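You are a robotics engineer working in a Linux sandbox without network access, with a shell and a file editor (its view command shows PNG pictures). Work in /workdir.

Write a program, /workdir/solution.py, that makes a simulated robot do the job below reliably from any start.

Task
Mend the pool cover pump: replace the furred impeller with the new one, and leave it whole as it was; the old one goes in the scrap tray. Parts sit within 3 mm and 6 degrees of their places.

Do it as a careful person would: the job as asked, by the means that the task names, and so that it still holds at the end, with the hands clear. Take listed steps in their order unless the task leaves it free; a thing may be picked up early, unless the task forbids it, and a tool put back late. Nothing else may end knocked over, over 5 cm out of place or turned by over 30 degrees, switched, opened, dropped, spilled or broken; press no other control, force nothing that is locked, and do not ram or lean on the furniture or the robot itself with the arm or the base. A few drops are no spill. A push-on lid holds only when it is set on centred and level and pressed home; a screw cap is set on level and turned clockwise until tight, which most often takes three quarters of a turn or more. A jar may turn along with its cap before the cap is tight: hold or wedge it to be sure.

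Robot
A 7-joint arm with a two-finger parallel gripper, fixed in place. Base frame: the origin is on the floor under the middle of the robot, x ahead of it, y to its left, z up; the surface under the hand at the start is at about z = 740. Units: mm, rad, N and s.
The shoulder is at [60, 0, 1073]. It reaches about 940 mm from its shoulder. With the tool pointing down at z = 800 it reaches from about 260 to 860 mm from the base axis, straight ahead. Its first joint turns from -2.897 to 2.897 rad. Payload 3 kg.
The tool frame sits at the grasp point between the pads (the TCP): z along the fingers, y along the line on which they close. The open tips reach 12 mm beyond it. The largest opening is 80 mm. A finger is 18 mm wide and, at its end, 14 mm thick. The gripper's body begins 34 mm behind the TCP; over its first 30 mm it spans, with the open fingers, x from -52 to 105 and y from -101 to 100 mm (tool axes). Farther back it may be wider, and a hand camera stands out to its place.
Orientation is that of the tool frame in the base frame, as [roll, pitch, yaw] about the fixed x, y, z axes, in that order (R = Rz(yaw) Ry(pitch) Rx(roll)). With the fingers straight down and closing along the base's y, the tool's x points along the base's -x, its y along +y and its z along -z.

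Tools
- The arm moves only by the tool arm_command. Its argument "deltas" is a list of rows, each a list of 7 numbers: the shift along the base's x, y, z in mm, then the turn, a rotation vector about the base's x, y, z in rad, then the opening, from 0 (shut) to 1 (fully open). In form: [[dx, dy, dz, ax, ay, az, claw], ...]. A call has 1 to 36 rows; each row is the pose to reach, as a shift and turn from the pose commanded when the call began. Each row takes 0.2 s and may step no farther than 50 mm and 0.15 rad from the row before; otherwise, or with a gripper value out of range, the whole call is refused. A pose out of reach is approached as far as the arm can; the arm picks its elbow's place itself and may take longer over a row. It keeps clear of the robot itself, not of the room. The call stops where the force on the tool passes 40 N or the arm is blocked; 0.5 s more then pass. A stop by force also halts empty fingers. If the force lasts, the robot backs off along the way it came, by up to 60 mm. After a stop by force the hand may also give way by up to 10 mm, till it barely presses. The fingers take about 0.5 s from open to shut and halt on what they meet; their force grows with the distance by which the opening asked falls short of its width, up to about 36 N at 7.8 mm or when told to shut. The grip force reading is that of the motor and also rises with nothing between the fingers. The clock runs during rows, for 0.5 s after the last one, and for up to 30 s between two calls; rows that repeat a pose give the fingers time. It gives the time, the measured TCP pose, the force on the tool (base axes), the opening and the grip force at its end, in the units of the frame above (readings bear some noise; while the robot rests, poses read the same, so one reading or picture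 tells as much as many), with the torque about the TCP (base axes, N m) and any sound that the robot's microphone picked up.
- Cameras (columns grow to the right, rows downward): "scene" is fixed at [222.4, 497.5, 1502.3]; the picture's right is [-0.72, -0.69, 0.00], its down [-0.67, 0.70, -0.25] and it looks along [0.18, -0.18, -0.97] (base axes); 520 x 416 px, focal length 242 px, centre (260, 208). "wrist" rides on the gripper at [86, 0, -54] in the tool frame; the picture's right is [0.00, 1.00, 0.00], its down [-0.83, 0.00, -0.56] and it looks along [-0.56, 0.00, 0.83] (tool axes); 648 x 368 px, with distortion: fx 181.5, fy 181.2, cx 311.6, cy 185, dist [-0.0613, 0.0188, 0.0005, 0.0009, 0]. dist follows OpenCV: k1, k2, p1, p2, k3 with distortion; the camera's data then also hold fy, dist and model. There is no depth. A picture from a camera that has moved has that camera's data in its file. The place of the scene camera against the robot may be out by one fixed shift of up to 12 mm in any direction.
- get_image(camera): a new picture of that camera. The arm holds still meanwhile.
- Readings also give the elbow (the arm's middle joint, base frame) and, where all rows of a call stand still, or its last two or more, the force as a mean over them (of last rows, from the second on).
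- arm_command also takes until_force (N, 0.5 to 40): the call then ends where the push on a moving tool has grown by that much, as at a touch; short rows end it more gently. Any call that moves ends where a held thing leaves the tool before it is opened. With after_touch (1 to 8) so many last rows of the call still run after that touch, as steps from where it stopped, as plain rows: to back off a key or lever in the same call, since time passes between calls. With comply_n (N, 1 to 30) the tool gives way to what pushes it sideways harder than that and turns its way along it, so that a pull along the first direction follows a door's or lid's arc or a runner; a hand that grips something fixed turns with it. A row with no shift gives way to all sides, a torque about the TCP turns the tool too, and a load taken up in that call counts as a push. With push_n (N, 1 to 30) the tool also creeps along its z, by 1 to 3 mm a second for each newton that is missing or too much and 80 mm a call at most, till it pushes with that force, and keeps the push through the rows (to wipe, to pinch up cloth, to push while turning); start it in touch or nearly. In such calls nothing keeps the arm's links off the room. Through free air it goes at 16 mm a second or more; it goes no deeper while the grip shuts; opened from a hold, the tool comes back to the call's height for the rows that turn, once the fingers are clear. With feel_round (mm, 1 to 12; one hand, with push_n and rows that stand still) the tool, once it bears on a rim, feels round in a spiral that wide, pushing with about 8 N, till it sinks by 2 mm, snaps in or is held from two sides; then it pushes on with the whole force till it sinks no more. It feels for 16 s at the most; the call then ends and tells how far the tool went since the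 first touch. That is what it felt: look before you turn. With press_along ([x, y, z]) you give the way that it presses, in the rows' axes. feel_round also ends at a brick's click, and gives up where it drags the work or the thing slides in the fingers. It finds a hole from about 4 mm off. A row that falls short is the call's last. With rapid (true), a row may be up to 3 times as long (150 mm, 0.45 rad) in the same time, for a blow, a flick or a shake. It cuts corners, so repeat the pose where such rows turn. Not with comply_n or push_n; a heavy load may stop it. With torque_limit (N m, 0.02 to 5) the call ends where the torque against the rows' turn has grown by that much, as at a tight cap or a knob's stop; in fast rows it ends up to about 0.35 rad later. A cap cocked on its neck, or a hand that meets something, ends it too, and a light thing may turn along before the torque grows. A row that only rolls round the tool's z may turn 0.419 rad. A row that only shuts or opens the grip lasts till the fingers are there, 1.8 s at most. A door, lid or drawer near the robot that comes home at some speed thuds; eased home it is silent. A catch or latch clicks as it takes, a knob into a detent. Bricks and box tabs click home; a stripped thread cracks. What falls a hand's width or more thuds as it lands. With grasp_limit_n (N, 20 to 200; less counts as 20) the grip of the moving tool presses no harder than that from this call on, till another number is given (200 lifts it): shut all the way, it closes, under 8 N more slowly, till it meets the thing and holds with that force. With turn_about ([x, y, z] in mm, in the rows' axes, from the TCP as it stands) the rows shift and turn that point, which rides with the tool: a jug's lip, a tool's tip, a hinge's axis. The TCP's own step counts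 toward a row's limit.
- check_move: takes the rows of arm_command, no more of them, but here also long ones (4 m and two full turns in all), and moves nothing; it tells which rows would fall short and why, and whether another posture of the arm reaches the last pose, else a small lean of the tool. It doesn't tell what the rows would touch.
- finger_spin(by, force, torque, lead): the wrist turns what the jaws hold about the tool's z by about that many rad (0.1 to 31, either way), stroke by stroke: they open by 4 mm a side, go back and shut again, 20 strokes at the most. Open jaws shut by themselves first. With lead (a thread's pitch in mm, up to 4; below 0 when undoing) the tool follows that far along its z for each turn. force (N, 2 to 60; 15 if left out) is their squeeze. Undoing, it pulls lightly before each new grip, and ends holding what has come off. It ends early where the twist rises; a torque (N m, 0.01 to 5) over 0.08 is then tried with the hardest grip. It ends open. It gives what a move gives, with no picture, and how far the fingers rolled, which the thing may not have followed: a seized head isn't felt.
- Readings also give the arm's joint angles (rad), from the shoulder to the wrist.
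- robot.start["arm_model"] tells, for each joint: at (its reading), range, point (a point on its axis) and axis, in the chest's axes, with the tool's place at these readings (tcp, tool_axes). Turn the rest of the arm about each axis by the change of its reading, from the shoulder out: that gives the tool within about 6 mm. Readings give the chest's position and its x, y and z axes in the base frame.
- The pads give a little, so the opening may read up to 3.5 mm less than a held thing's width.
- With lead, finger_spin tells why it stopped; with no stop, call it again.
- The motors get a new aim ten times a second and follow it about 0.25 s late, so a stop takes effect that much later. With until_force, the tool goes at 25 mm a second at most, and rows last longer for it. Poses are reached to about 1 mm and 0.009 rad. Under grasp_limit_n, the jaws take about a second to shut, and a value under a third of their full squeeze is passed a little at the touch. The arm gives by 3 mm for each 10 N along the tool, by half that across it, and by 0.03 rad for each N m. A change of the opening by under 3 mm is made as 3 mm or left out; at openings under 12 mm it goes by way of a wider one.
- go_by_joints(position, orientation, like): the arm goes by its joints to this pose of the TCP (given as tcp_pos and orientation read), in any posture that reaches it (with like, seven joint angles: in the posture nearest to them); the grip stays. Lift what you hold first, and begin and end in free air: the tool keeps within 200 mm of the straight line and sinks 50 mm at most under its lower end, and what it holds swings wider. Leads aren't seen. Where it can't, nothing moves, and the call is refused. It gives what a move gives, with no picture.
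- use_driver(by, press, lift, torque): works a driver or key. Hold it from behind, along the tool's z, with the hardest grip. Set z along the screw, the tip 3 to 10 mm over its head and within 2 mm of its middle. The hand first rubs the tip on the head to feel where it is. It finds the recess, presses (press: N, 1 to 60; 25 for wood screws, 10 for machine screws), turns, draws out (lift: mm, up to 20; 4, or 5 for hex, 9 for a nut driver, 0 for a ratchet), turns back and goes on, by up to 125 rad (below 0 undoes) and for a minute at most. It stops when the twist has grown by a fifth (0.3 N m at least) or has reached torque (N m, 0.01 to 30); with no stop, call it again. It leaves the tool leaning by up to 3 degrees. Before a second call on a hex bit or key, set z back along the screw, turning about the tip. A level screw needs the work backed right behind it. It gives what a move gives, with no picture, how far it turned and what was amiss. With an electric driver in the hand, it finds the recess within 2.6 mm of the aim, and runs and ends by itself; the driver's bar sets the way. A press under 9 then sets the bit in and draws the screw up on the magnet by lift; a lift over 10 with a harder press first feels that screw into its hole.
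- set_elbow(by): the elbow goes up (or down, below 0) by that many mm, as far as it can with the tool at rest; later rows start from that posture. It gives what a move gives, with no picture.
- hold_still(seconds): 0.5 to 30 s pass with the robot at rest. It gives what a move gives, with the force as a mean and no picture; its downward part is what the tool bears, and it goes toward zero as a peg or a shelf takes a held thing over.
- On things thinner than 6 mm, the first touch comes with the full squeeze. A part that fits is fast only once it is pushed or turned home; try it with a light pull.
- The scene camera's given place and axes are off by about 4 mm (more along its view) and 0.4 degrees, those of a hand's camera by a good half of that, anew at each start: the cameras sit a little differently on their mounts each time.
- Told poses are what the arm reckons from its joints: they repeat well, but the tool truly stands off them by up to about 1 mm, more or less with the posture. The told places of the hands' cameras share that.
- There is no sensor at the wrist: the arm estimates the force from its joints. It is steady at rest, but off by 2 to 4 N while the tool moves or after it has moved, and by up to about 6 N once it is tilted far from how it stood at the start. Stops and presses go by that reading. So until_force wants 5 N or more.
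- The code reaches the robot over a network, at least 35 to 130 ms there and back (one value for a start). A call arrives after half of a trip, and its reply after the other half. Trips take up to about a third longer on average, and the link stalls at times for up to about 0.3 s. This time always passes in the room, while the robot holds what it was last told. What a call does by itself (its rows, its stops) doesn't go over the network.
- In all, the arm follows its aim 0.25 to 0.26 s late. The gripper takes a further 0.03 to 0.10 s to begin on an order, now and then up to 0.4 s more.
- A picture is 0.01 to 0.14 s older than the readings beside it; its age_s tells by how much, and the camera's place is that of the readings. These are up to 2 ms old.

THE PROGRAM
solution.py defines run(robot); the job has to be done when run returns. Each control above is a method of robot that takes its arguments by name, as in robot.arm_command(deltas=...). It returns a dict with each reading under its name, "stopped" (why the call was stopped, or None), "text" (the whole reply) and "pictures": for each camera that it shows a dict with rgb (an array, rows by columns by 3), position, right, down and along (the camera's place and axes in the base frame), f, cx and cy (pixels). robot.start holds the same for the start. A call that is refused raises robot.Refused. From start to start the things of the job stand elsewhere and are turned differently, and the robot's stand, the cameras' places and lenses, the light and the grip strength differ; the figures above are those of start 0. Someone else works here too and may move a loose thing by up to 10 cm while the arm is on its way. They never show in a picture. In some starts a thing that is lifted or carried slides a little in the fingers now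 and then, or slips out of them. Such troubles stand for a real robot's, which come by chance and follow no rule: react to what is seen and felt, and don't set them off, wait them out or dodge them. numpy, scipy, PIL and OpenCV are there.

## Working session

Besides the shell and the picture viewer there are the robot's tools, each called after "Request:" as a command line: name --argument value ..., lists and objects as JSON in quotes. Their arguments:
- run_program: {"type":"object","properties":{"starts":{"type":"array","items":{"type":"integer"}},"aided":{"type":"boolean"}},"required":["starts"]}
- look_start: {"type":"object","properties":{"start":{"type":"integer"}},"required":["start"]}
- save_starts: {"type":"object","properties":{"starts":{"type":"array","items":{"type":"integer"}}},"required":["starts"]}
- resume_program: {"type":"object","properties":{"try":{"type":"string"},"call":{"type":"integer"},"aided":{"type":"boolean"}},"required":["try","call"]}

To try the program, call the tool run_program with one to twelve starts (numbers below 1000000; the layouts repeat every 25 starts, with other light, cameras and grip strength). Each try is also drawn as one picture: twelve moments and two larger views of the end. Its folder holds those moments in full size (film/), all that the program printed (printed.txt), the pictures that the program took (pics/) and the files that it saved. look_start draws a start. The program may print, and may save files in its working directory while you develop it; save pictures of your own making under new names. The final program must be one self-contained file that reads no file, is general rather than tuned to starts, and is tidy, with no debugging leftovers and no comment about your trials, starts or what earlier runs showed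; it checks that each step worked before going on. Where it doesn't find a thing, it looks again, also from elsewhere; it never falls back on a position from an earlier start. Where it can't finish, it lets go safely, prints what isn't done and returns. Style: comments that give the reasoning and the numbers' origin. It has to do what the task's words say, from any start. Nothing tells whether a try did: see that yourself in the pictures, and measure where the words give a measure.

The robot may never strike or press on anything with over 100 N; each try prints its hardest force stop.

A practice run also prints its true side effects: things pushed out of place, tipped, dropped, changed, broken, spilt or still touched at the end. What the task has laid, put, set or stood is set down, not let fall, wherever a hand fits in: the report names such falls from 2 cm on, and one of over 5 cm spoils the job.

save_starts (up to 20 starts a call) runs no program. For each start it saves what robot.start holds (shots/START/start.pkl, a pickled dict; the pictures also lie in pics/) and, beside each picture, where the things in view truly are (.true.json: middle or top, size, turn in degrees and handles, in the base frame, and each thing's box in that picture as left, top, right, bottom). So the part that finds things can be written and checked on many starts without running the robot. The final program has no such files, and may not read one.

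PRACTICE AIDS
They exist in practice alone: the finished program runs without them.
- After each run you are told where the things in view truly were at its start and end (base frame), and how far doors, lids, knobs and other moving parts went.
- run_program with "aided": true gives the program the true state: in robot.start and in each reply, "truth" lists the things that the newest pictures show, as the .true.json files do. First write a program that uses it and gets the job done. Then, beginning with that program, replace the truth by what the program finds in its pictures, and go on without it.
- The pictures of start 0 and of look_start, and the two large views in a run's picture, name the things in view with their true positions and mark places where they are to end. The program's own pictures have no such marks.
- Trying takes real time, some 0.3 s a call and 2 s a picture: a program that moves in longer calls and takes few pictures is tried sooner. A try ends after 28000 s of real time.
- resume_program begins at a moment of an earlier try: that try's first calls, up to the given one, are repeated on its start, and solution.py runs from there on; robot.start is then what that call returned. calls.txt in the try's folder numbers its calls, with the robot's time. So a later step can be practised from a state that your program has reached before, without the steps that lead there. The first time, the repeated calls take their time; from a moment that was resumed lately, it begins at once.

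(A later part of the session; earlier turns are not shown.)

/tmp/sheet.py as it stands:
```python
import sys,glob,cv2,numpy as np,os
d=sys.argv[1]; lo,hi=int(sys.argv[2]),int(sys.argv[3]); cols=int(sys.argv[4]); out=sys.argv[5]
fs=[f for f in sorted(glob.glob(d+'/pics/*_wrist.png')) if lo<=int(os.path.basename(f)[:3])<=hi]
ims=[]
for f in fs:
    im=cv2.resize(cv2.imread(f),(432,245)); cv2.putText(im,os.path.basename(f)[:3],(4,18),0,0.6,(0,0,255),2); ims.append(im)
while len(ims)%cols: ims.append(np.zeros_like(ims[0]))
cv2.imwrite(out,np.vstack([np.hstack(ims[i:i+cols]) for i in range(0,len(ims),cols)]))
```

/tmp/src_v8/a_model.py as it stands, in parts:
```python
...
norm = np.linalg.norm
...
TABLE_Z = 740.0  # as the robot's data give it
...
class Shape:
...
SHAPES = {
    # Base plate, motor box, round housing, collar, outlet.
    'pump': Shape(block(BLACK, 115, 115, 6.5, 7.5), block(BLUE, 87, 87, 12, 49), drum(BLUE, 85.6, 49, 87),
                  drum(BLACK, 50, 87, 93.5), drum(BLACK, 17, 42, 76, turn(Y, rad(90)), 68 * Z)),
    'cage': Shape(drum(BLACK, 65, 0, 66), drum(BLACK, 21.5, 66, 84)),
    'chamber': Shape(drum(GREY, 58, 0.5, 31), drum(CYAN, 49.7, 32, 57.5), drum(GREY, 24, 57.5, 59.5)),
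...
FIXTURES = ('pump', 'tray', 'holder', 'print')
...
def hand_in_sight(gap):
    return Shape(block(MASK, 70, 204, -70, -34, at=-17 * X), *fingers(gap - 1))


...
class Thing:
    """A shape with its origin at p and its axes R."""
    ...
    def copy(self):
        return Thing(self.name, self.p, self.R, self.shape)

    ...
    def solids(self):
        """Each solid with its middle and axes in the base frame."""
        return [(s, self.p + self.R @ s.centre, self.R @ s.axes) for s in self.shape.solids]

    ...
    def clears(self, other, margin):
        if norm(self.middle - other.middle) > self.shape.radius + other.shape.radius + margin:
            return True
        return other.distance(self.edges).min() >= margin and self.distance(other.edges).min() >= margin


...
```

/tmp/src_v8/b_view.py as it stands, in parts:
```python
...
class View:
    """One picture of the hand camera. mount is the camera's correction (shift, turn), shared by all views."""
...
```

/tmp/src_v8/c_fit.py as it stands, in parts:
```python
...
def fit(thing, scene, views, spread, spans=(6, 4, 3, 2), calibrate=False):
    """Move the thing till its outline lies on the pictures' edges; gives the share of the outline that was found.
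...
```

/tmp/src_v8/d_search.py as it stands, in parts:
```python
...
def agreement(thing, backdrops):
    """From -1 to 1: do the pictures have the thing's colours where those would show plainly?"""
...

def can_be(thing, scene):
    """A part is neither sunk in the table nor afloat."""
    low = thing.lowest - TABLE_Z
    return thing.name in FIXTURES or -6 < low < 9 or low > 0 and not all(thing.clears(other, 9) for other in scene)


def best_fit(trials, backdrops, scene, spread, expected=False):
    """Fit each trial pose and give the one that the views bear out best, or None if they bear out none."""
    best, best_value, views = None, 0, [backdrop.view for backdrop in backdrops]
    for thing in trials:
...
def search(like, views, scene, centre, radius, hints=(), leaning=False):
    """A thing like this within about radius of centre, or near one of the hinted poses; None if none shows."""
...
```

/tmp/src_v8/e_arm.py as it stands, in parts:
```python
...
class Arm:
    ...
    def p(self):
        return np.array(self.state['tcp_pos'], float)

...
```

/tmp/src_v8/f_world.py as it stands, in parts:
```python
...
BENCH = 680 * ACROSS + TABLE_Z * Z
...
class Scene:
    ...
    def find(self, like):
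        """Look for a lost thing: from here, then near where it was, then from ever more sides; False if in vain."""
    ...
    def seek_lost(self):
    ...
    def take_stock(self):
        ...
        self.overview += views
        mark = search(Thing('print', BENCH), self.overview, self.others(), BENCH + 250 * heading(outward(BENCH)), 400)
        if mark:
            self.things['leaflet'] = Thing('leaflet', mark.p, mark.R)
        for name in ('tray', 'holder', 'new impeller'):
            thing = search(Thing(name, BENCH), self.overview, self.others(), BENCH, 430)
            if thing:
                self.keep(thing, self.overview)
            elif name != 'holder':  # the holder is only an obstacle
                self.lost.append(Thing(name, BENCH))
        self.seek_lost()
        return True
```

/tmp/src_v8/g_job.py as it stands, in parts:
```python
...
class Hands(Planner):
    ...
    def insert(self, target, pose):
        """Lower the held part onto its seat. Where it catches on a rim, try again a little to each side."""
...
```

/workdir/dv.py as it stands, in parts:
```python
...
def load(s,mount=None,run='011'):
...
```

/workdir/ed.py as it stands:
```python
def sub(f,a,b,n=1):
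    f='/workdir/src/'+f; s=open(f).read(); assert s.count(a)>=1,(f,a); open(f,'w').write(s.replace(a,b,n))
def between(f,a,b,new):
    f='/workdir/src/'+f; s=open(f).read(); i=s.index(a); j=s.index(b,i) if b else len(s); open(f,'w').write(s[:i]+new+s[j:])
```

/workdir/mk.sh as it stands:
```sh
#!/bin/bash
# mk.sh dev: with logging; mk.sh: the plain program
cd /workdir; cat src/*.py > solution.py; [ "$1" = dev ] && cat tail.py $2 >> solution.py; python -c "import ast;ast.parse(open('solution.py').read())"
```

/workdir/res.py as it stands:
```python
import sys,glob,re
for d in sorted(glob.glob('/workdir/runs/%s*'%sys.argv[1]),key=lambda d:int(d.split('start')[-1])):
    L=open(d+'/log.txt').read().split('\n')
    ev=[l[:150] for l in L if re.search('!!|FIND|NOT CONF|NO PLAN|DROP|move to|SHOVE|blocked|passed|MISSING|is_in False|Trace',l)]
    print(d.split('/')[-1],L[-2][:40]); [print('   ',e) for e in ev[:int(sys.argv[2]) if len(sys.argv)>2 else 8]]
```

```bash
cd /workdir && cut -c1-190 runs/043_start2018/log.txt | sed -n 1,60p; cat lib2.py | head -40
```

```text
  35.3  v7 keep tray p[349.9 786.1 739.3] tilt0 yaw-46 ERR[ 3.9  1.1 -0.7] true tilt None yaw -45.0
  35.3 FIND new impeller
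  82.0  v10 keep new impeller p[614.  535.1 748.1] tilt14 yaw-62 ERR[-0.4  4.2 -2.3] true tilt 0 yaw 109.0
  82.0 mount [ 2.3 -0.5 -1.2] [-0.2  0.1  0. ] pump p[517.5 620.6 739.6] tilt0 yaw-76 ERR[0.7 0.9 0.1] true tilt 0 yaw -76.0 MISSING ['pump', 'leaflet', 'tray', 'new impeller']
  82.0 HANDLE #23 cage table 
  82.0  plan cage [517.6 620.6 910.1] az0 l10 w 21 43 -> table 0.0 [353.6 565.7 822.5] az0 l10
  97.0  v11 keep pump p[517.3 620.7 739.7] tilt0 yaw-76 ERR[0.5 1.  0.2] true tilt 0 yaw -76.0
  97.0  v11 keep cage p[517.3 620.8 827.4] tilt0 yaw-76 ERR[ 1.4  1.9 -1.1] true tilt 0 yaw -76.0
  97.0  plan cage [517.3 620.7 910.2] az0 l10 w 21 43 -> table 0.0 [353.6 565.7 822.5] az0 l10
 103.0  v12 keep cage p[517.1 620.6 827.7] tilt0 yaw-76 ERR[ 1.4  1.7 -0.8] true tilt 0 yaw -76.0
 104.5  picked cage [15.   0.2 80.9] gap 20.9
 104.5    #33  ['heard: pop'] z 924.5 F [-0.2, 0.2, -1.4] gap 20.9
 110.3  v13 hold [14.8 -0.1 80.9] cage p[352.5 564.1 757.5] tilt0 yaw-67 ERR[0.6 1.3 0. ] true tilt 1 yaw -67.0 gap 20.9
 112.8    #38 stopped in row 8: TOUCH [] z 821.5 F [-0.2, -0.5, 1.4] gap 20.9
 117.7  v14 keep cage p[350.8 562.6 740.3] tilt5 yaw-67 ERR[-0.2  0.3  0.6] true tilt 0 yaw -67.0
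 117.7 HANDLE #41 chamber table 
 117.7  plan chamber [517.4 620.7 855.7] az0 l0 w 57 79 -> table 0.0 [470.2 364.2 768. ] az-0 l0
 122.3  v15 keep pump p[517.3 620.3 739.8] tilt0 yaw-76 ERR[0.5 0.5 0.3] true tilt 0 yaw -76.0
 122.3  v15 keep chamber p[516.8 619.9 827.6] tilt2 yaw-76 ERR[ 1.5  1.6 -0.5] true tilt 0 yaw -76.0
 122.3  plan chamber [517.4 620.4 855.8] az0 l0 w 57 79 -> table 0.0 [470.2 364.2 768. ] az-0 l0
 128.6  v16 keep chamber p[517.5 620.8 827.5] tilt1 yaw-76 ERR[ 1.2  1.6 -0.5] true tilt 0 yaw -76.0
 130.7  picked chamber [-0.   0.6 27.8] gap 57.6
 130.7    #51  ['heard: pop'] z 869.6 F [-0.4, 0.3, -1.2] gap 57.6
 137.1  v17 hold [-2.2  0.7 28.7] chamber p[471.2 366.  758. ] tilt1 yaw-88 ERR[ 0.5  0.9 -1. ] true tilt 0 yaw -83.0 gap 56.9
 139.8    #56 stopped in row 7: TOUCH [] z 767.5 F [-0.3, 1.5, 2.1] gap 56.9
 144.5  v18 keep chamber p[470.8 362.8 739.6] tilt2 yaw-87 ERR[ 0.5  1.4 -0.4] true tilt 0 yaw -83.0
 144.5 HANDLE #59 old impeller tray 
 144.5  plan old impeller [517.3 620.3 849.8] az20 l20 w 41 63 -> tray 0 [349.9 786.1 798.8] az-0 l20
 150.6  v19 keep pump p[517.3 621.1 740. ] tilt0 yaw-76 ERR[0.6 1.4 0.5] true tilt 0 yaw -76.0
 150.6  v19 keep old impeller p[516.9 619.8 793.5] tilt2 yaw-77 ERR[ 1.2  1.7 -1. ] true tilt 0 yaw -76.0
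 150.6  plan old impeller [517.1 620.2 850. ] az20 l20 w 41 63 -> tray 0 [349.9 786.1 798.8] az-0 l20
 156.8  v20 keep old impeller p[517.1 621.4 793.6] tilt1 yaw-76 ERR[ 1.3  3.  -0.9] true tilt 0 yaw -76.0
 159.1  picked old impeller [19.3 -0.1 52. ] gap 40.3
 165.9  v21 hold [20.   0.4 58.7] old impeller p[350.5 787.9 758.6] tilt0 yaw-80 ERR[ 0.5  1.8 -0.9] true tilt 3 yaw -79.0 gap 40.0
 165.9  v21 keep tray p[348.  786.5 738.9] tilt0 yaw-45 ERR[ 2.   1.5 -1.1] true tilt None yaw -45.0
 168.8    #75 stopped in row 9: TOUCH [] z 805.1 F [-0.2, 0.4, 0.1] gap 40.0
 173.9  v22 keep old impeller p[348.  789.5 743.4] tilt1 yaw-80 ERR[ 1.   2.  -1.1] true tilt 0 yaw -79.0
 173.9 HANDLE #78 new impeller pump 
 173.9  plan new impeller [617.9 524.9 791.8] az67 l15 w 41 63 -> pump 0 [517.4 621.1 849.1] az-16 l1
 181.2  v23 keep new impeller p[615.4 530.1 749.2] tilt5 yaw-72 ERR[-0.8  3.4 -0.4] true tilt 0 yaw 109.0
 181.2  plan new impeller [616.5 526.1 794.1] az35 l10 w 41 63 -> pump 0 [518.  621.  849.8] az21 l5
 188.4  v24 NOT CONFIRMED new impeller new impeller p[615.4 530.1 749.2] tilt5 yaw-72 ERR[-0.8  3.4 -0.4] true tilt 0 yaw 109.0
 193.8  picked new impeller [ 4.4  1.4 45.5] gap 41.0
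 199.1  v25 hold [ 7.9 -0.8 44.7] new impeller p[517.2 617.4 866.6] tilt5 yaw-75 ERR[ 1.5  2.1 -1. ] true tilt 5 yaw 105.0 gap 41.0
 200.7  v26 hold [ 8.  -0.5 44.4] new impeller p[517.8 621.2 853.3] tilt0 yaw-75 ERR[ 0.7  2.1 -0.2] true tilt 0 yaw 105.0 gap 41.0
 200.7  v26 keep pump p[517.3 621.  739.9] tilt0 yaw-76 ERR[0.6 1.3 0.4] true tilt 0 yaw -76.0
 207.2  is_in True foot [ 0.  -0.3 10.1] F [0.3, -0.1, -1.1]
 209.9  v27 keep pump p[517.2 620.7 739.9] tilt0 yaw-76 ERR[0.4 1.  0.4] true tilt 0 yaw -76.0
 209.9  v27 keep new impeller p[517.3 621.  795.4] tilt2 yaw-75 ERR[1.  1.2 0.9] true tilt 0 yaw 105.0
 209.9 HANDLE #101 chamber pump 
 209.9  plan chamber [471.4 363.4 768. ] az-0 l0 w 57 79 -> pump 0 [517.2 620.8 855.9] az-0 l0
 217.9  v28 keep chamber p[470.6 362.5 740. ] tilt2 yaw-87 ERR[ 0.3  1.2 -0.1] true tilt 0 yaw -83.0
 217.9  plan chamber [471.4 363.3 768. ] az-0 l0 w 57 79 -> pump 0 [517.2 620.8 855.9] az-0 l0
 224.4  v29 keep chamber p[471.4 363.3 739.2] tilt1 yaw-87 ERR[ 0.   1.3 -0.8] true tilt 0 yaw -83.0
 226.7  picked chamber [-0.4 -0.3 28. ] gap 56.9
 233.2  v30 hold [-0.6  0.5 29.1] chamber p[517.2 621.8 874.4] tilt0 yaw-76 ERR[ 1.1  1.  -1.6] true tilt 0 yaw -71.0 gap 56.9
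 234.7  v31 hold [-0.7  0.3 28.6] chamber p[518.  620.4 874.6] tilt0 yaw-76 ERR[ 0.8  1.5 -0.4] true tilt 0 yaw -71.0 gap 56.9
 234.7  v31 keep pump p[517.3 620.5 740.1] tilt0 yaw-76 ERR[0.5 0.8 0.6] true tilt 0 yaw -76.0
 239.2    #120 stopped in row 7: TOUCH [] z 857.1 F [-0.5, -0.9, 0.8] gap 56.9
 245.3    #125  ['heard: snap'] z 855.3 F [-6.2, -8.9, 22.5] gap 56.9
r=np.radians
SH=np.array([60,0,1073.])
def head(p): return math.atan2(p[1],p[0]-60)
def lean(p,z,lo=10,d=0):
    rho=math.hypot(p[0]-60,p[1])
    for t in range(lo,46):
        w=rho-88*math.cos(r(t))-207*math.sin(r(t))*math.cos(d); h=z+207*math.cos(r(t))-1073
        if math.hypot(w,h)<695: break
    return r(t)
class B(A):
    T={}
    def snap(s,tag):
        res=s.r.get_image(camera='wrist'); s.n+=1
        for t in res.get('truth',[]): s.T[t['name']]=t
        res['all']=dict(s.T); res['last']={k:v for k,v in s.last.items() if k not in('pictures',)}; res['pictures']={'wrist':res['pictures']['wrist']}
        pickle.dump(res,open(f'd{s.n:02d}_{tag}.pkl','wb'))
        s.seen={t['name'] for t in res.get('truth',[])}
    def c(s,n): return np.array(s.T[n].get('centre',s.T[n].get('top')))
    def at(s,xy,z,R=None,**k): return s.go([xy[0],xy[1],z],R,**k)
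    def rep(s,tag,n):
        t=s.T[n]; print(tag,s.last['clock'],n,'rel',np.round(s.c(n)-s.p,1),'tilt',t['tilt'],'gap',s.last['finger_gap'],s.last['grip_force'],'' if n in s.seen else 'UNSEEN')
def heard(l): return [x for x in l['text'].split('\n') if 'heard' in x]
```

```bash
cd /workdir && cat > /tmp/z.py <<'EOF'
import cv2,numpy as np
def crop(f,c,w=70):
    im=cv2.imread(f); x,y=c; return cv2.resize(im[max(0,y-w):y+w,max(0,x-w):x+w],(420,420),interpolation=cv2.INTER_CUBIC)
d='runs/042_start2018/pics/'
a=[crop(d+'103_wrist.png',(310,160)),crop(d+'120_wrist.png',(295,145)),crop(d+'143_wrist.png',(370,70)),crop(d+'167_wrist.png',(280,170))]
cv2.imwrite('/tmp/s2.png',np.hstack(a))
EOF
python /tmp/z.py; python /tmp/sheet.py runs/042_start2018 0 28 4 /tmp/s1.png
```

```text
(no output)
```

View /tmp/s2.png

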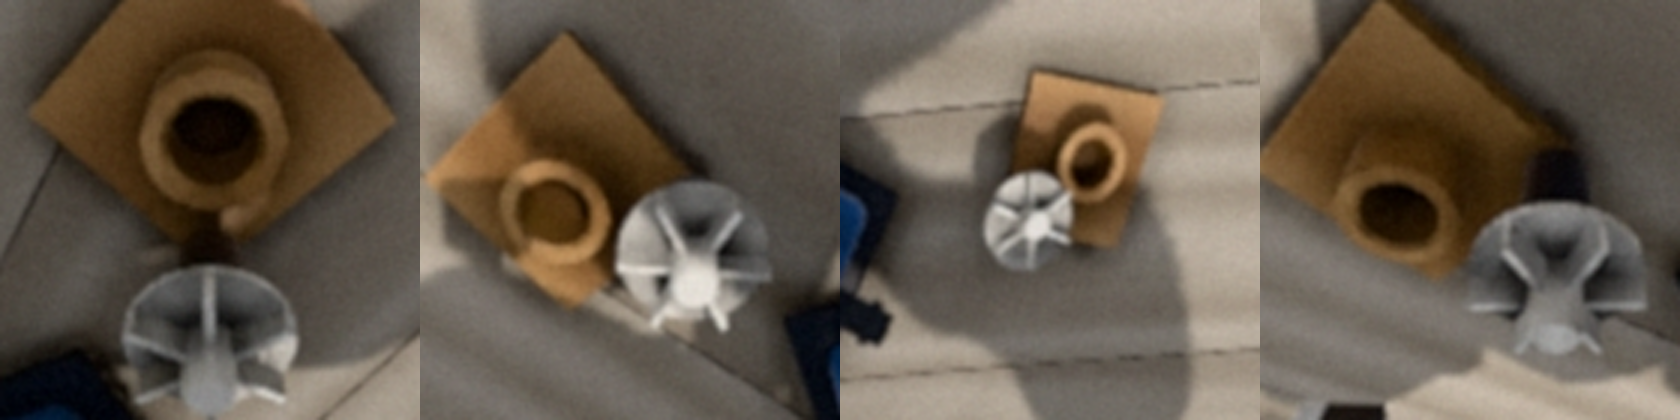

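View /tmp/s1.png

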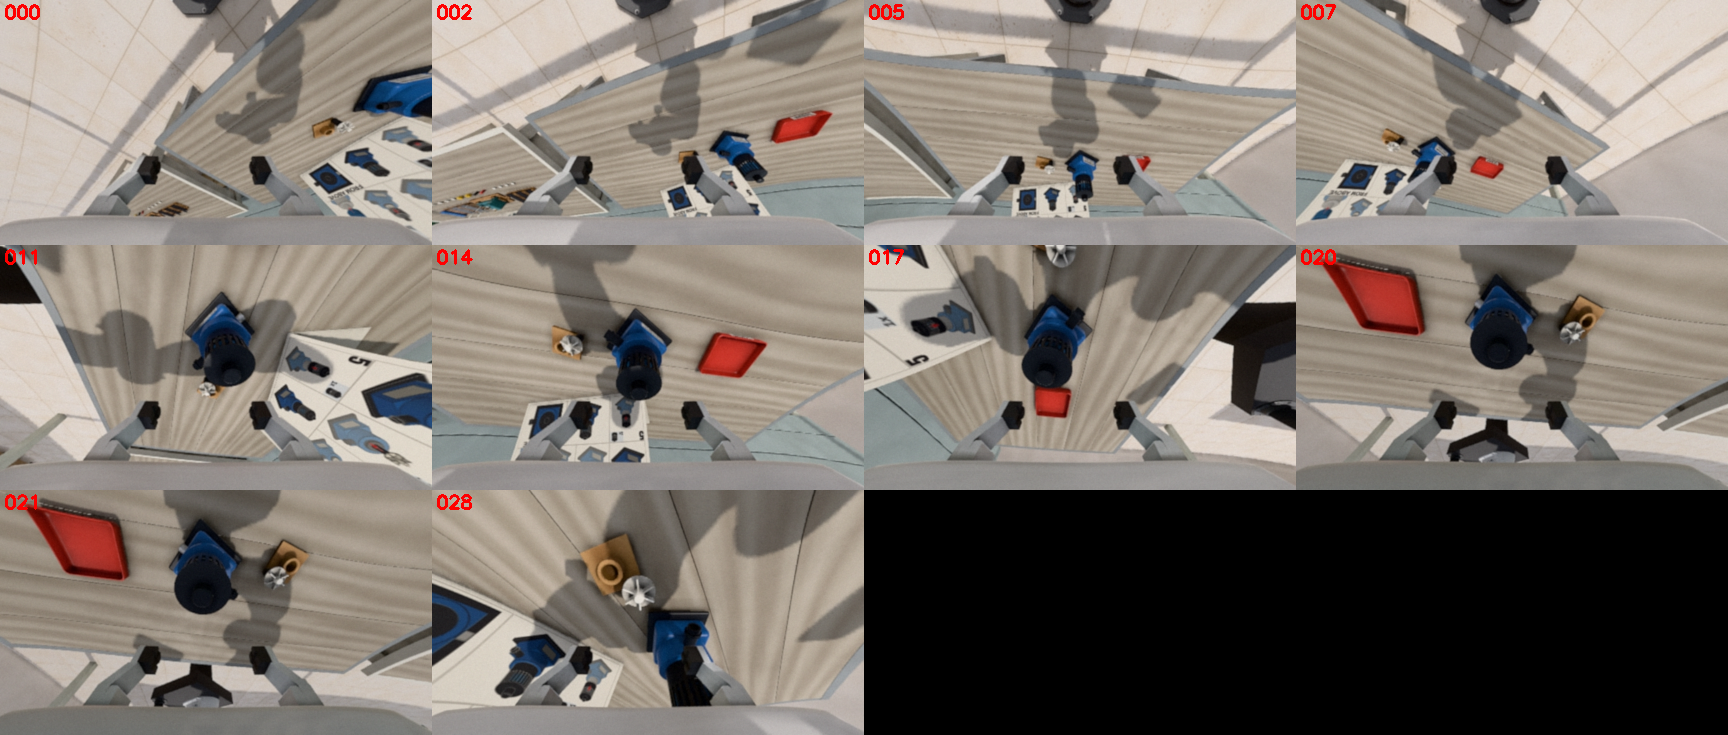

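```bash
cd /workdir && grep -l MISSING runs/*/log.txt | tr '\n' ' '; echo; ls runs/*/log.txt | wc -l; cat > /tmp/h1.py <<'EOF'
import sys; sys.path.insert(0,'/workdir')
import pickle,glob,numpy as np,time
for f in sorted(glob.glob('/workdir/src/*.py')): exec(compile(open(f).read(),f,'exec'))
np.set_printoptions(suppress=True,precision=1)
def lv(d,n,mount):
    r=pickle.load(open(f'{d}/v{n:03d}.pkl','rb')); p,R,g=r['hand']
    v=View(r['pic'],Thing('hand',p,R,hand_in_sight(round(g))),mount); v.r=r; return v
def scene_of(r):
    T={n:Thing(n,p,R) for n,p,R in r['things']}
    fast=[Thing(n,p,R) for n,p,R in r['fast']]
    T['pump'].shape=Shape(*SHAPES['pump'].solids,*[s._replace(centre=c,axes=a) for part in fast[-2:] for s,c,a in part.solids()])
    return T
if __name__=='__main__':
    d='/workdir/runs/043_start2018'
    r=pickle.load(open(d+'/v011.pkl','rb')); mount=r['mount']; T=scene_of(r); print(list(T))
    V=[lv(d,n,mount) for n in range(1,11)]
    _bf=best_fit
    def best_fit(trials,backdrops,scene,spread,expected=False):
        for t in trials:
            t=t.copy(); s=fit(t,scene,[b.view for b in backdrops],spread)
            print('   ',t.name,t.p,'yaw %.0f tilt %.0f sup %.2f agr %.2f low %.1f'%(np.degrees(t.yaw),np.degrees(t.tilt),s,agreement(t,backdrops),t.lowest-740),can_be(t,scene))
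        return _bf(trials,backdrops,scene,spread,expected)
    noimp=[t for t in T.values() if t.name!='new impeller']
    print('holder, overview'); h=search(Thing('holder',BENCH),V[:7],noimp,BENCH,430); print(h and h.p)
    print('holder, overview, with impeller'); h=search(Thing('holder',BENCH),V[:7],list(T.values()),BENCH,430); print(h and h.p)
    print('holder, close'); h=search(Thing('holder',BENCH),V[8:10],noimp,BENCH,430); print(h and h.p)
    print('holder, close, with impeller'); h=search(Thing('holder',BENCH),V[8:10],list(T.values()),BENCH,430); print(h and h.p)
EOF
python /tmp/h1.py
```

```text
runs/020_start23/log.txt runs/043_start2018/log.txt 
115
['pump', 'leaflet', 'tray', 'new impeller', 'cage']
holder, overview
    holder [661.8 516.7 739.7] yaw 32 tilt 0 sup 0.60 agr 0.49 low -0.3 True
    holder [661.8 516.7 739.7] yaw 122 tilt 0 sup 0.60 agr 0.49 low -0.3 True
    holder [661.8 516.7 739.7] yaw -148 tilt 0 sup 0.61 agr 0.49 low -0.3 True
    holder [ 90.6 239.8 740. ] yaw -3 tilt 0 sup 0.12 agr 0.30 low -0.0 True
    holder [ 90.6 239.8 740. ] yaw 87 tilt 0 sup 0.11 agr 0.31 low -0.0 True
    holder [ 90.6 239.8 740. ] yaw 177 tilt 0 sup 0.12 agr 0.30 low -0.0 True
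None
holder, overview, with impeller
    holder [661.  516.2 739.8] yaw 32 tilt 0 sup 0.76 agr 0.87 low -0.2 True
    holder [661.2 516.4 739.8] yaw 122 tilt 0 sup 0.75 agr 0.87 low -0.2 True
    holder [661.2 516.4 739.8] yaw -148 tilt 0 sup 0.73 agr 0.87 low -0.2 True
    holder [ 90.6 239.8 740. ] yaw -3 tilt 0 sup 0.12 agr 0.30 low -0.0 True
    holder [ 90.6 239.8 740. ] yaw 87 tilt 0 sup 0.11 agr 0.31 low -0.0 True
    holder [ 90.6 239.8 740. ] yaw 177 tilt 0 sup 0.12 agr 0.30 low -0.0 True
[661.  516.2 739.8]
holder, close
    holder [658.7 515.3 739.8] yaw 33 tilt 0 sup 0.74 agr 0.58 low -0.2 True
    holder [658.7 515.3 739.8] yaw 123 tilt 0 sup 0.73 agr 0.58 low -0.2 True
    holder [658.7 515.3 739.8] yaw -147 tilt 0 sup 0.73 agr 0.58 low -0.2 True
    holder [649.5 521.5 740. ] yaw 31 tilt 0 sup 0.22 agr 0.39 low -0.0 True
    holder [649.3 521.4 740. ] yaw 122 tilt 0 sup 0.23 agr 0.38 low -0.0 True
    holder [649.3 521.3 740. ] yaw -148 tilt 0 sup 0.23 agr 0.38 low -0.0 True
[658.7 515.3 739.8]
holder, close, with impeller
    holder [658.7 515.3 739.8] yaw 33 tilt 0 sup 0.83 agr 0.89 low -0.2 True
    holder [658.7 515.3 739.8] yaw 123 tilt 0 sup 0.83 agr 0.89 low -0.2 True
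    holder [658.7 515.3 739.8] yaw -147 tilt 0 sup 0.83 agr 0.89 low -0.2 True
    holder [636.8 513.6 740. ] yaw 74 tilt 0 sup 0.18 agr 0.37 low -0.0 True
    holder [636.8 513.6 740. ] yaw 164 tilt 0 sup 0.18 agr 0.37 low -0.0 True
    holder [636.8 513.6 740. ] yaw -106 tilt 0 sup 0.18 agr 0.37 low -0.0 True
[658.7 515.3 739.8]
```

```bash
cd /workdir && cat > /tmp/h2.py <<'EOF'
import glob,re,numpy as np
for f in sorted(glob.glob('/workdir/runs/*/log.txt')):
    L=open(f).read().split('\n'); k=[]; 
    for l in L:
        if 'picked new impeller' in l: break
        m=re.search(r'keep (new impeller|holder) p\[([^\]]*)\]',l)
        if m: k.append((m.group(1),np.array(m.group(2).split(),float)))
    I=[p for n,p in k if n=='new impeller']; H=[p for n,p in k if n=='holder']
    if I and H:
        d0=np.linalg.norm((I[0]-H[0])[:2]); d1=np.linalg.norm((I[-1]-I[0])[:2])
        if d0>8 or d1>8: print(f.split('/')[-2],'imp-holder %.0f z%.0f, moved %.0f z%.0f'%(d0,I[0][2],d1,I[-1][2]))
EOF
python /tmp/h2.py; grep -h "holder" runs/04*/log.txt runs/03[5-9]*/log.txt | grep ERR | head -3; cat ed.py
```

```text
015_start2 imp-holder 257 z740, moved 83 z749
016_start0 imp-holder 261 z740, moved 1 z740
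016_start1 imp-holder 129 z740, moved 2 z740
016_start3 imp-holder 144 z740, moved 1 z740
016_start4 imp-holder 51 z748, moved 2 z748
016_start5 imp-holder 103 z740, moved 2 z740
016_start6 imp-holder 205 z740, moved 3 z740
017_start10 imp-holder 95 z740, moved 1 z740
017_start11 imp-holder 152 z740, moved 1 z740
017_start12 imp-holder 203 z740, moved 109 z749
017_start13 imp-holder 29 z749, moved 1 z749
017_start14 imp-holder 182 z740, moved 1 z740
017_start15 imp-holder 122 z740, moved 1 z740
017_start7 imp-holder 99 z740, moved 1 z740
017_start8 imp-holder 130 z740, moved 1 z740
017_start9 imp-holder 113 z740, moved 0 z740
019_start16 imp-holder 133 z740, moved 0 z740
019_start17 imp-holder 62 z740, moved 1 z740
019_start19 imp-holder 151 z740, moved 1 z740
019_start21 imp-holder 91 z740, moved 1 z740
019_start22 imp-holder 120 z740, moved 0 z740
019_start23 imp-holder 149 z740, moved 0 z740
020_start16 imp-holder 133 z739, moved 97 z750
020_start17 imp-holder 63 z740, moved 0 z740
020_start19 imp-holder 152 z740, moved 1 z738
020_start21 imp-holder 91 z740, moved 2 z739
020_start22 imp-holder 121 z741, moved 0 z741
020_start23 imp-holder 148 z739, moved 0 z739
021_start16 imp-holder 133 z739, moved 2 z739
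021_start21 imp-holder 91 z740, moved 2 z739
021_start22 imp-holder 120 z741, moved 2 z739
021_start23 imp-holder 148 z740, moved 1 z740
022_start12 imp-holder 203 z740, moved 98 z748
022_start14 imp-holder 181 z739, moved 112 z747
022_start16 imp-holder 132 z740, moved 2 z739
022_start18 imp-holder 43 z750, moved 1 z749
022_start20 imp-holder 111 z739, moved 2 z738
022_start24 imp-holder 215 z741, moved 1 z741
022_start9 imp-holder 112 z740, moved 1 z740
023_start25 imp-holder 262 z740, moved 1 z741
023_start26 imp-holder 130 z743, moved 2 z741
023_start27 imp-holder 258 z740, moved 1 z739
023_start28 imp-holder 144 z739, moved 2 z739
023_start29 imp-holder 51 z748, moved 0 z748
023_start30 imp-holder 102 z741, moved 1 z741
023_start31 imp-holder 206 z741, moved 2 z740
023_start32 imp-holder 99 z739, moved 1 z739
023_start33 imp-holder 131 z742, moved 1 z741
023_start34 imp-holder 113 z741, moved 1 z741
023_start35 imp-holder 94 z741, moved 1 z741
023_start36 imp-holder 151 z742, moved 1 z741
026_start137 imp-holder 203 z740, moved 1 z740
026_start238 imp-holder 30 z749, moved 1 z750
032_start238 imp-holder 29 z748, moved 1 z750
032_start50 imp-holder 261 z740, moved 0 z739
032_start51 imp-holder 131 z741, moved 2 z741
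032_start52 imp-holder 257 z740, moved 1 z740
032_start53 imp-holder 143 z741, moved 0 z740
032_start54 imp-holder 51 z749, moved 2 z749
032_start541 imp-holder 133 z739, moved 2 z739
032_start55 imp-holder 103 z740, moved 0 z741
032_start56 imp-holder 206 z740, moved 1 z740
032_start57 imp-holder 99 z740, moved 1 z741
032_start58 imp-holder 132 z739, moved 3 z740
032_start59 imp-holder 113 z740, moved 1 z740
033_start0 imp-holder 261 z740, moved 1 z740
033_start10 imp-holder 94 z741, moved 1 z740
033_start13 imp-holder 29 z749, moved 0 z750
033_start16 imp-holder 132 z740, moved 2 z739
033_start2 imp-holder 258 z740, moved 1 z740
033_start7 imp-holder 99 z740, moved 1 z740
034_start0 imp-holder 262 z740, moved 1 z740
034_start10 imp-holder 94 z740, moved 0 z740
034_start13 imp-holder 29 z750, moved 1 z749
034_start16 imp-holder 132 z740, moved 2 z739
034_start2 imp-holder 258 z740, moved 1 z740
034_start7 imp-holder 99 z740, moved 1 z740
035_start0 imp-holder 261 z740, moved 1 z740
035_start13 imp-holder 29 z750, moved 1 z749
035_start16 imp-holder 133 z740, moved 1 z739
035_start19 imp-holder 152 z740, moved 1 z738
035_start2 imp-holder 258 z740, moved 65 z740
035_start7 imp-holder 99 z740, moved 2 z739
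036_start0 imp-holder 261 z740, moved 0 z740
036_start13 imp-holder 28 z749, moved 0 z749
036_start2 imp-holder 258 z741, moved 1 z740
036_start7 imp-holder 99 z740, moved 0 z740
037_start0 imp-holder 262 z740, moved 1 z740
037_start13 imp-holder 28 z749, moved 1 z750
037_start16 imp-holder 133 z739, moved 80 z750
037_start7 imp-holder 99 z740, moved 2 z739
038_start13 imp-holder 29 z750, moved 1 z749
038_start19 imp-holder 152 z740, moved 2 z738
038_start2 imp-holder 258 z741, moved 120 z749
038_start22 imp-holder 121 z741, moved 1 z740
038_start238 imp-holder 30 z748, moved 1 z750
038_start24 imp-holder 215 z741, moved 1 z741
038_start7 imp-holder 99 z740, moved 2 z739
039_start60 imp-holder 94 z741, moved 2 z740
039_start61 imp-holder 151 z740, moved 2 z739
039_start62 imp-holder 203 z740, moved 2 z740
039_start63 imp-holder 30 z750, moved 2 z750
039_start64 imp-holder 183 z740, moved 3 z740
039_start65 imp-holder 122 z740, moved 1 z739
039_start66 imp-holder 133 z741, moved 2 z740
039_start67 imp-holder 63 z742, moved 1 z741
039_start68 imp-holder 42 z750, moved 1 z751
039_start69 imp-holder 152 z740, moved 1 z740
039_start70 imp-holder 111 z739, moved 3 z739
039_start71 imp-holder 91 z741, moved 2 z740
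040_start61 imp-holder 152 z740, moved 0 z740
040_start68 imp-holder 43 z750, moved 0 z750
040_start69 imp-holder 152 z741, moved 0 z741
  36.0  v7 keep holder p[644.3 475.2 739.8] tilt0 yaw135 ERR[ 1.3  1.2 -0.2] true tilt 0 yaw -45.0
  36.0 mount [ 0.5 -0.8 -5.1] [-0.1  0.1  0.1] pump p[461.9 495.3 739.2] tilt0 yaw-35 ERR[ 0.3  1.2 -0.3] true tilt 0 yaw -35.0  ['pump', 'leaflet', 'tray', 'holder', 'new impeller']
  37.1  v7 keep holder p[658.9 514.  740. ] tilt0 yaw32 ERR[ 0.9 -0.  -0. ] true tilt 0 yaw -57.0
def sub(f,a,b,n=1):
    f='/workdir/src/'+f; s=open(f).read(); assert s.count(a)>=1,(f,a); open(f,'w').write(s.replace(a,b,n))
def between(f,a,b,new):
    f='/workdir/src/'+f; s=open(f).read(); i=s.index(a); j=s.index(b,i) if b else len(s); open(f,'w').write(s[:i]+new+s[j:])
```

```bash
cd /workdir && cat > /tmp/p.py <<'EOF'
import sys; sys.path.insert(0,'/workdir')
from ed import *
between('d_search.py','def can_be(','def best_fit(','''def can_be(thing, scene):
    """A part is neither sunk in the table nor afloat. Till the holder is known, it may be on that one's plate."""
    low = thing.lowest - TABLE_Z
    highest = 9 if any(other.name == 'holder' for other in scene) else 9 + 9.5
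    return (thing.name in FIXTURES or -6 < low < highest
            or low > 0 and not all(thing.clears(other, 9) for other in scene))


''')
sub('f_world.py','''            elif name != 'holder':  # the holder is only an obstacle
                self.lost.append(Thing(name, BENCH))
        self.seek_lost()
''','''            elif name != 'holder':
                self.lost.append(Thing(name, BENCH))
        self.seek_lost()
        # The impeller may have been hiding the holder. That is only an obstacle, so the job can go on without it.
        if 'holder' not in self.things:
            self.find(Thing('holder', self.things['new impeller'].p))
''')
EOF
python /tmp/p.py && ./mk.sh dev && diff <(cat /tmp/src_v8/*.py) <(cat src/*.py)
```

```text
546c546
<     """A part is neither sunk in the table nor afloat."""
---
>     """A part is neither sunk in the table nor afloat. Till the holder is known, it may be on that one's plate."""
548c548,550
<     return thing.name in FIXTURES or -6 < low < 9 or low > 0 and not all(thing.clears(other, 9) for other in scene)
---
>     highest = 9 if any(other.name == 'holder' for other in scene) else 9 + 9.5
>     return (thing.name in FIXTURES or -6 < low < highest
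>             or low > 0 and not all(thing.clears(other, 9) for other in scene))
1061c1063
<             elif name != 'holder':  # the holder is only an obstacle
---
>             elif name != 'holder':
1063a1066,1068
>         # The impeller may have been hiding the holder. That is only an obstacle, so the job can go on without it.
>         if 'holder' not in self.things:
>             self.find(Thing('holder', self.things['new impeller'].p))
```

Request:
run_program --starts '[2018,2043,2038,2029]' --aided true

```text
start 2018: the program ran to its end; ended at 289 s after 160 calls; force stops 0; side effects: none; picture: runs/044_start2018/film.png
truly, at the start (base frame, mm): pool cover pump middle [519.0, 611.0, 787.0], turned -76.0 degrees; new impeller middle [617.0, 524.0, 780.0], turned 109.0 degrees; filter foam middle [516.0, 619.0, 874.0], turned -76.0 degrees; pump chamber middle [516.0, 619.0, 858.0], turned -76.0 degrees; strainer cage middle [516.0, 619.0, 871.0], turned -76.0 degrees; scrap top [346.0, 785.0, 744.0], turned -45.0 degrees
truly, at the end (base frame, mm): pool cover pump middle [519.0, 611.0, 787.0], turned -76.0 degrees; filter foam middle [516.0, 619.0, 874.0], turned -75.0 degrees; pump chamber middle [516.0, 619.0, 858.0], turned -76.0 degrees; strainer cage middle [516.0, 619.0, 871.0], turned -75.0 degrees; furred impeller middle [347.0, 783.0, 775.0], turned -80.0 degrees; scrap top [346.0, 785.0, 744.0], turned -45.0 degrees
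The pump is mended.

start 2043: the program ran to its end; ended at 395 s after 221 calls; force stops 0; side effects: none; picture: runs/044_start2043/film.png
truly, at the start (base frame, mm): pool cover pump middle [519.0, 611.0, 787.0], turned -76.0 degrees; new impeller middle [617.0, 524.0, 780.0], turned 109.0 degrees; filter foam middle [516.0, 619.0, 874.0], turned -76.0 degrees; strainer cage middle [516.0, 619.0, 871.0], turned -76.0 degrees; scrap top [346.0, 785.0, 744.0], turned -45.0 degrees
truly, at the end (base frame, mm): pool cover pump middle [518.0, 611.0, 787.0], turned -76.0 degrees; filter foam middle [516.0, 620.0, 874.0], turned -76.0 degrees; strainer cage middle [516.0, 619.0, 871.0], turned -75.0 degrees; furred impeller middle [336.0, 773.0, 772.0], turned 35.0 degrees; scrap top [346.0, 785.0, 744.0], turned -45.0 degrees
the part has slipped out; trying again
the part has slipped out; trying again
The pump is mended.

start 2038: the program ran to its end; ended at 299 s after 170 calls; force stops 0; side effects: none; picture: runs/044_start2038/film.png
truly, at the start (base frame, mm): pool cover pump middle [644.0, 503.0, 787.0], turned -114.0 degrees; new impeller middle [614.0, 253.0, 780.0], turned 138.0 degrees; filter foam middle [648.0, 511.0, 874.0], turned -114.0 degrees; strainer cage middle [648.0, 511.0, 871.0], turned -114.0 degrees; scrap top [452.0, 537.0, 744.0], turned -45.0 degrees; scrap tray middle [452.0, 537.0, 752.0], turned -45.0 degrees; impeller holder middle [610.0, 282.0, 756.0], turned -41.0 degrees
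truly, at the end (base frame, mm): pool cover pump middle [645.0, 503.0, 787.0], turned -114.0 degrees; filter foam middle [648.0, 510.0, 874.0], turned -112.0 degrees; strainer cage middle [648.0, 511.0, 871.0], turned -113.0 degrees; furred impeller middle [454.0, 539.0, 775.0], turned -96.0 degrees; scrap top [452.0, 537.0, 744.0], turned -45.0 degrees; scrap tray middle [452.0, 537.0, 752.0], turned -45.0 degrees; impeller holder middle [610.0, 282.0, 756.0], turned -41.0 degrees
The pump is mended.

start 2029: the program ran to its end; ended at 340 s after 178 calls; force stops 0; side effects: none; picture: runs/044_start2029/film.png
truly, at the start (base frame, mm): pool cover pump middle [510.0, 634.0, 787.0], turned -38.0 degrees; new impeller middle [534.0, 395.0, 757.0], turned -29.0 degrees; filter foam middle [503.0, 639.0, 874.0], turned -38.0 degrees; strainer cage middle [503.0, 639.0, 871.0], turned -38.0 degrees; scrap top [276.0, 785.0, 744.0], turned -45.0 degrees
truly, at the end (base frame, mm): pool cover pump middle [510.0, 633.0, 787.0], turned -38.0 degrees; filter foam middle [502.0, 639.0, 874.0], turned -32.0 degrees; strainer cage middle [503.0, 639.0, 871.0], turned -36.0 degrees; furred impeller middle [277.0, 785.0, 775.0], turned -15.0 degrees; scrap top [276.0, 785.0, 744.0], turned -45.0 degrees
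The pump is mended.
```

```bash
cd /workdir && python res.py 044 14; for s in 2018 2043 2038 2029; do echo == $s; grep -E "holder|mount|keep new" runs/044_start$s/log.txt | cut -c1-200 | head -7; done
```

```text
044_start2018  289.3 END cpu 54 pics 36
044_start2029  340.4 END cpu 61 pics 41
044_start2038  299.4 END cpu 55 pics 39
     186.5  is_in False foot [ 2.7  0.  20.8] F [0.5, 0.6, -1.1]
044_start2043  394.7 END cpu 73 pics 50
      89.7 !! #28 travel Mishap('the part has slipped out')
      97.7 FIND cage
     186.2 !! #88 travel Mishap('the part has slipped out')
     194.4 FIND old impeller
     204.2  NO PLAN old impeller p[401.8 645.6 795.3] tilt150 yaw-174 ERR[-0.5  0.7  0.8] true tilt 146 yaw 2.0
== 2018
  35.5  v7 keep holder p[661.8 516.5 739.7] tilt0 yaw122 ERR[ 3.8  2.5 -0.3] true tilt 0 yaw -57.0
  35.5  v7 keep new impeller p[619.4 524.9 750.2] tilt3 yaw-11 ERR[1.1 0.8 0.7] true tilt 0 yaw 109.0
  35.5 mount [ 2.4 -0.6 -1.1] [-0.2  0.1  0. ] pump p[517.4 620.5 739.6] tilt0 yaw-76 ERR[0.6 0.7 0.1] true tilt 0 yaw -76.0  ['pump', 'leaflet', 'tray', 'holder', 'new impeller']
 160.6  v20 keep new impeller p[616.3 524.9 749.7] tilt1 yaw-12 ERR[-0.1  0.6  0.2] true tilt 0 yaw 109.0
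 166.3  v21 keep new impeller p[617.5 526.2 749.1] tilt0 yaw-11 ERR[ 0.6  2.1 -0.4] true tilt 0 yaw 109.0
 184.6  v24 keep new impeller p[517.  620.6 795. ] tilt1 yaw-73 ERR[0.2 1.  0.5] true tilt 0 yaw 106.0
== 2043
  36.6  v7 keep holder p[659.7 515.4 740.1] tilt0 yaw122 ERR[1.7 1.4 0.1] true tilt 0 yaw -57.0
  36.6  v7 keep new impeller p[617.8 524.3 750.5] tilt2 yaw-16 ERR[-0.   0.3  1. ] true tilt 0 yaw 109.0
  36.6 mount [-0.9  0.9  0.7] [-0.1 -0.  -0. ] pump p[516.3 620.1 740. ] tilt0 yaw-76 ERR[-0.5  0.4  0.5] true tilt 0 yaw -76.0  ['pump', 'leaflet', 'tray', 'holder', 'new impeller']
 266.4  v34 keep new impeller p[616.8 524.4 751.3] tilt2 yaw-12 ERR[-0.8 -0.3  1.7] true tilt 0 yaw 109.0
 272.1  v35 keep new impeller p[616.4 526.1 749.5] tilt0 yaw-11 ERR[-0.5  2.1 -0. ] true tilt 0 yaw 109.0
 290.5  v38 keep new impeller p[515.2 620.7 795.8] tilt1 yaw-75 ERR[-1.   0.1  1.3] true tilt 0 yaw 105.0
== 2038
  37.2  v7 keep holder p[611.3 281.6 739.9] tilt0 yaw139 ERR[ 1.3 -0.4 -0.1] true tilt 0 yaw -41.0
  37.2  v7 keep new impeller p[617.3 253.3 749.2] tilt2 yaw-32 ERR[ 2.  -0.1 -0.3] true tilt 0 yaw 138.0
  37.2 mount [ 1.6 -1.  -0.4] [-0.2 -0.  -0.1] pump p[649.4 510.5 739.7] tilt0 yaw-114 ERR[ 1.8 -0.8  0.2] true tilt 0 yaw -114.0  ['pump', 'leaflet', 'tray', 'holder', 'new impeller']
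 162.8  v20 keep new impeller p[616.4 252.8 750.4] tilt1 yaw-42 ERR[ 1.8 -0.2  0.9] true tilt 0 yaw 138.0
 168.6  v21 keep new impeller p[616.5 253.5 750. ] tilt1 yaw-42 ERR[2.5 0.2 0.5] true tilt 0 yaw 138.0
 199.8  v26 keep new impeller p[650.4 510.7 795.1] tilt2 yaw-114 ERR[ 1.5 -1.1  0.6] true tilt 0 yaw 126.0
== 2029
  37.1  v7 keep holder p[475.5 447.9 740. ] tilt0 yaw149 ERR[ 0.5 -0.1  0. ] true tilt 0 yaw -31.0
  37.1  v7 keep new impeller p[508.4 408.9 748.8] tilt75 yaw-32 ERR[ 0.  -0.6 -0.2] true tilt 75 yaw -29.0
  37.1 mount [ 0.3 -2.1  3.4] [ 0.2 -0.1 -0.1] pump p[503.5 639.3 740.7] tilt0 yaw-38 ERR[ 0.6 -0.2  1.2] true tilt 0 yaw -38.0  ['pump', 'leaflet', 'tray', 'holder', 'new impeller']
 170.2  v20 keep new impeller p[508.6 410.1 749.5] tilt75 yaw-31 ERR[0.2 0.7 0.6] true tilt 75 yaw -29.0
 176.6  v21 keep new impeller p[509.1 410.  749.1] tilt74 yaw-30 ERR[0.7 0.6 0.5] true tilt 75 yaw -29.0
 199.5  v23 keep new impeller p[566.4 374.9 741.2] tilt0 yaw81 ERR[1.4 0.6 0.7] true tilt 0 yaw 82.0
 204.1  v24 keep new impeller p[566.6 375.5 740.3] tilt0 yaw81 ERR[ 1.5  1.3 -0.2] true tilt 0 yaw 82.0
```

```bash
cd /workdir && cat > inj4.py <<'EOF'
_search=search; _miss=[0]
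def search(like,views,scene,*a,**k):
    if like.name=='holder':
        _miss[0]+=1
        never=abs(_J[0].things['pump'].p[0]-648)<8
        if _miss[0]==1 or never: return None
    return _search(like,views,scene,*a,**k)
EOF
./mk.sh dev inj4.py
```

```text
(no output)
```

Request:
run_program --starts '[2018,2038,2029,2025]' --aided true

```text
start 2018: the program ran to its end; ended at 289 s after 166 calls; force stops 0; side effects: none; picture: runs/045_start2018/film.png
truly, at the start (base frame, mm): pool cover pump middle [519.0, 611.0, 787.0], turned -76.0 degrees; new impeller middle [617.0, 524.0, 780.0], turned 109.0 degrees; filter foam middle [516.0, 619.0, 874.0], turned -76.0 degrees; pump chamber middle [516.0, 619.0, 858.0], turned -76.0 degrees; strainer cage middle [516.0, 619.0, 871.0], turned -76.0 degrees; scrap top [346.0, 785.0, 744.0], turned -45.0 degrees
truly, at the end (base frame, mm): pool cover pump middle [519.0, 610.0, 787.0], turned -76.0 degrees; filter foam middle [517.0, 619.0, 874.0], turned -75.0 degrees; pump chamber middle [516.0, 619.0, 858.0], turned -75.0 degrees; strainer cage middle [516.0, 619.0, 871.0], turned -72.0 degrees; furred impeller middle [347.0, 783.0, 775.0], turned -79.0 degrees; scrap top [346.0, 785.0, 744.0], turned -45.0 degrees
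The pump is mended.

start 2038: the program ran to its end; ended at 361 s after 199 calls; force stops 0; side effects: none; picture: runs/045_start2038/film.png
truly, at the start (base frame, mm): pool cover pump middle [644.0, 503.0, 787.0], turned -114.0 degrees; new impeller middle [614.0, 253.0, 780.0], turned 138.0 degrees; filter foam middle [648.0, 511.0, 874.0], turned -114.0 degrees; strainer cage middle [648.0, 511.0, 871.0], turned -114.0 degrees; scrap top [452.0, 537.0, 744.0], turned -45.0 degrees; scrap tray middle [452.0, 537.0, 752.0], turned -45.0 degrees; impeller holder middle [610.0, 282.0, 756.0], turned -41.0 degrees
truly, at the end (base frame, mm): pool cover pump middle [645.0, 503.0, 787.0], turned -114.0 degrees; strainer cage middle [648.0, 511.0, 871.0], turned -113.0 degrees; furred impeller middle [454.0, 539.0, 775.0], turned -96.0 degrees; scrap top [452.0, 537.0, 744.0], turned -45.0 degrees; scrap tray middle [452.0, 537.0, 752.0], turned -45.0 degrees; impeller holder middle [597.0, 333.0, 756.0], turned -27.0 degrees
The pump is mended.

start 2029: the program ran to its end; ended at 339 s after 182 calls; force stops 0; side effects: none; picture: runs/045_start2029/film.png
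truly, at the start (base frame, mm): pool cover pump middle [510.0, 634.0, 787.0], turned -38.0 degrees; new impeller middle [534.0, 395.0, 757.0], turned -29.0 degrees; filter foam middle [503.0, 639.0, 874.0], turned -38.0 degrees; strainer cage middle [503.0, 639.0, 871.0], turned -38.0 degrees; scrap top [276.0, 785.0, 744.0], turned -45.0 degrees
truly, at the end (base frame, mm): pool cover pump middle [510.0, 633.0, 787.0], turned -38.0 degrees; filter foam middle [504.0, 639.0, 874.0], turned -36.0 degrees; strainer cage middle [503.0, 639.0, 871.0], turned -37.0 degrees; furred impeller middle [277.0, 785.0, 775.0], turned -15.0 degrees; scrap top [276.0, 785.0, 744.0], turned -45.0 degrees
The pump is mended.

start 2025: the program ran to its end; ended at 326 s after 188 calls; force stops 0; side effects: none; picture: runs/045_start2025/film.png
truly, at the start (base frame, mm): pool cover pump middle [449.0, 645.0, 787.0], turned 11.0 degrees; new impeller middle [276.0, 437.0, 770.0], turned -153.0 degrees; filter foam middle [441.0, 643.0, 874.0], turned 11.0 degrees; pump chamber middle [441.0, 643.0, 858.0], turned 11.0 degrees; strainer cage middle [441.0, 643.0, 871.0], turned 11.0 degrees; scrap top [240.0, 750.0, 744.0], turned -45.0 degrees
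truly, at the end (base frame, mm): pool cover pump middle [449.0, 645.0, 787.0], turned 11.0 degrees; filter foam middle [440.0, 643.0, 874.0], turned 7.0 degrees; pump chamber middle [440.0, 644.0, 858.0], turned 6.0 degrees; strainer cage middle [440.0, 644.0, 871.0], turned 15.0 degrees; furred impeller middle [242.0, 749.0, 775.0], turned 47.0 degrees; scrap top [240.0, 750.0, 744.0], turned -45.0 degrees
the part has slipped out; trying again
The pump is mended.
```

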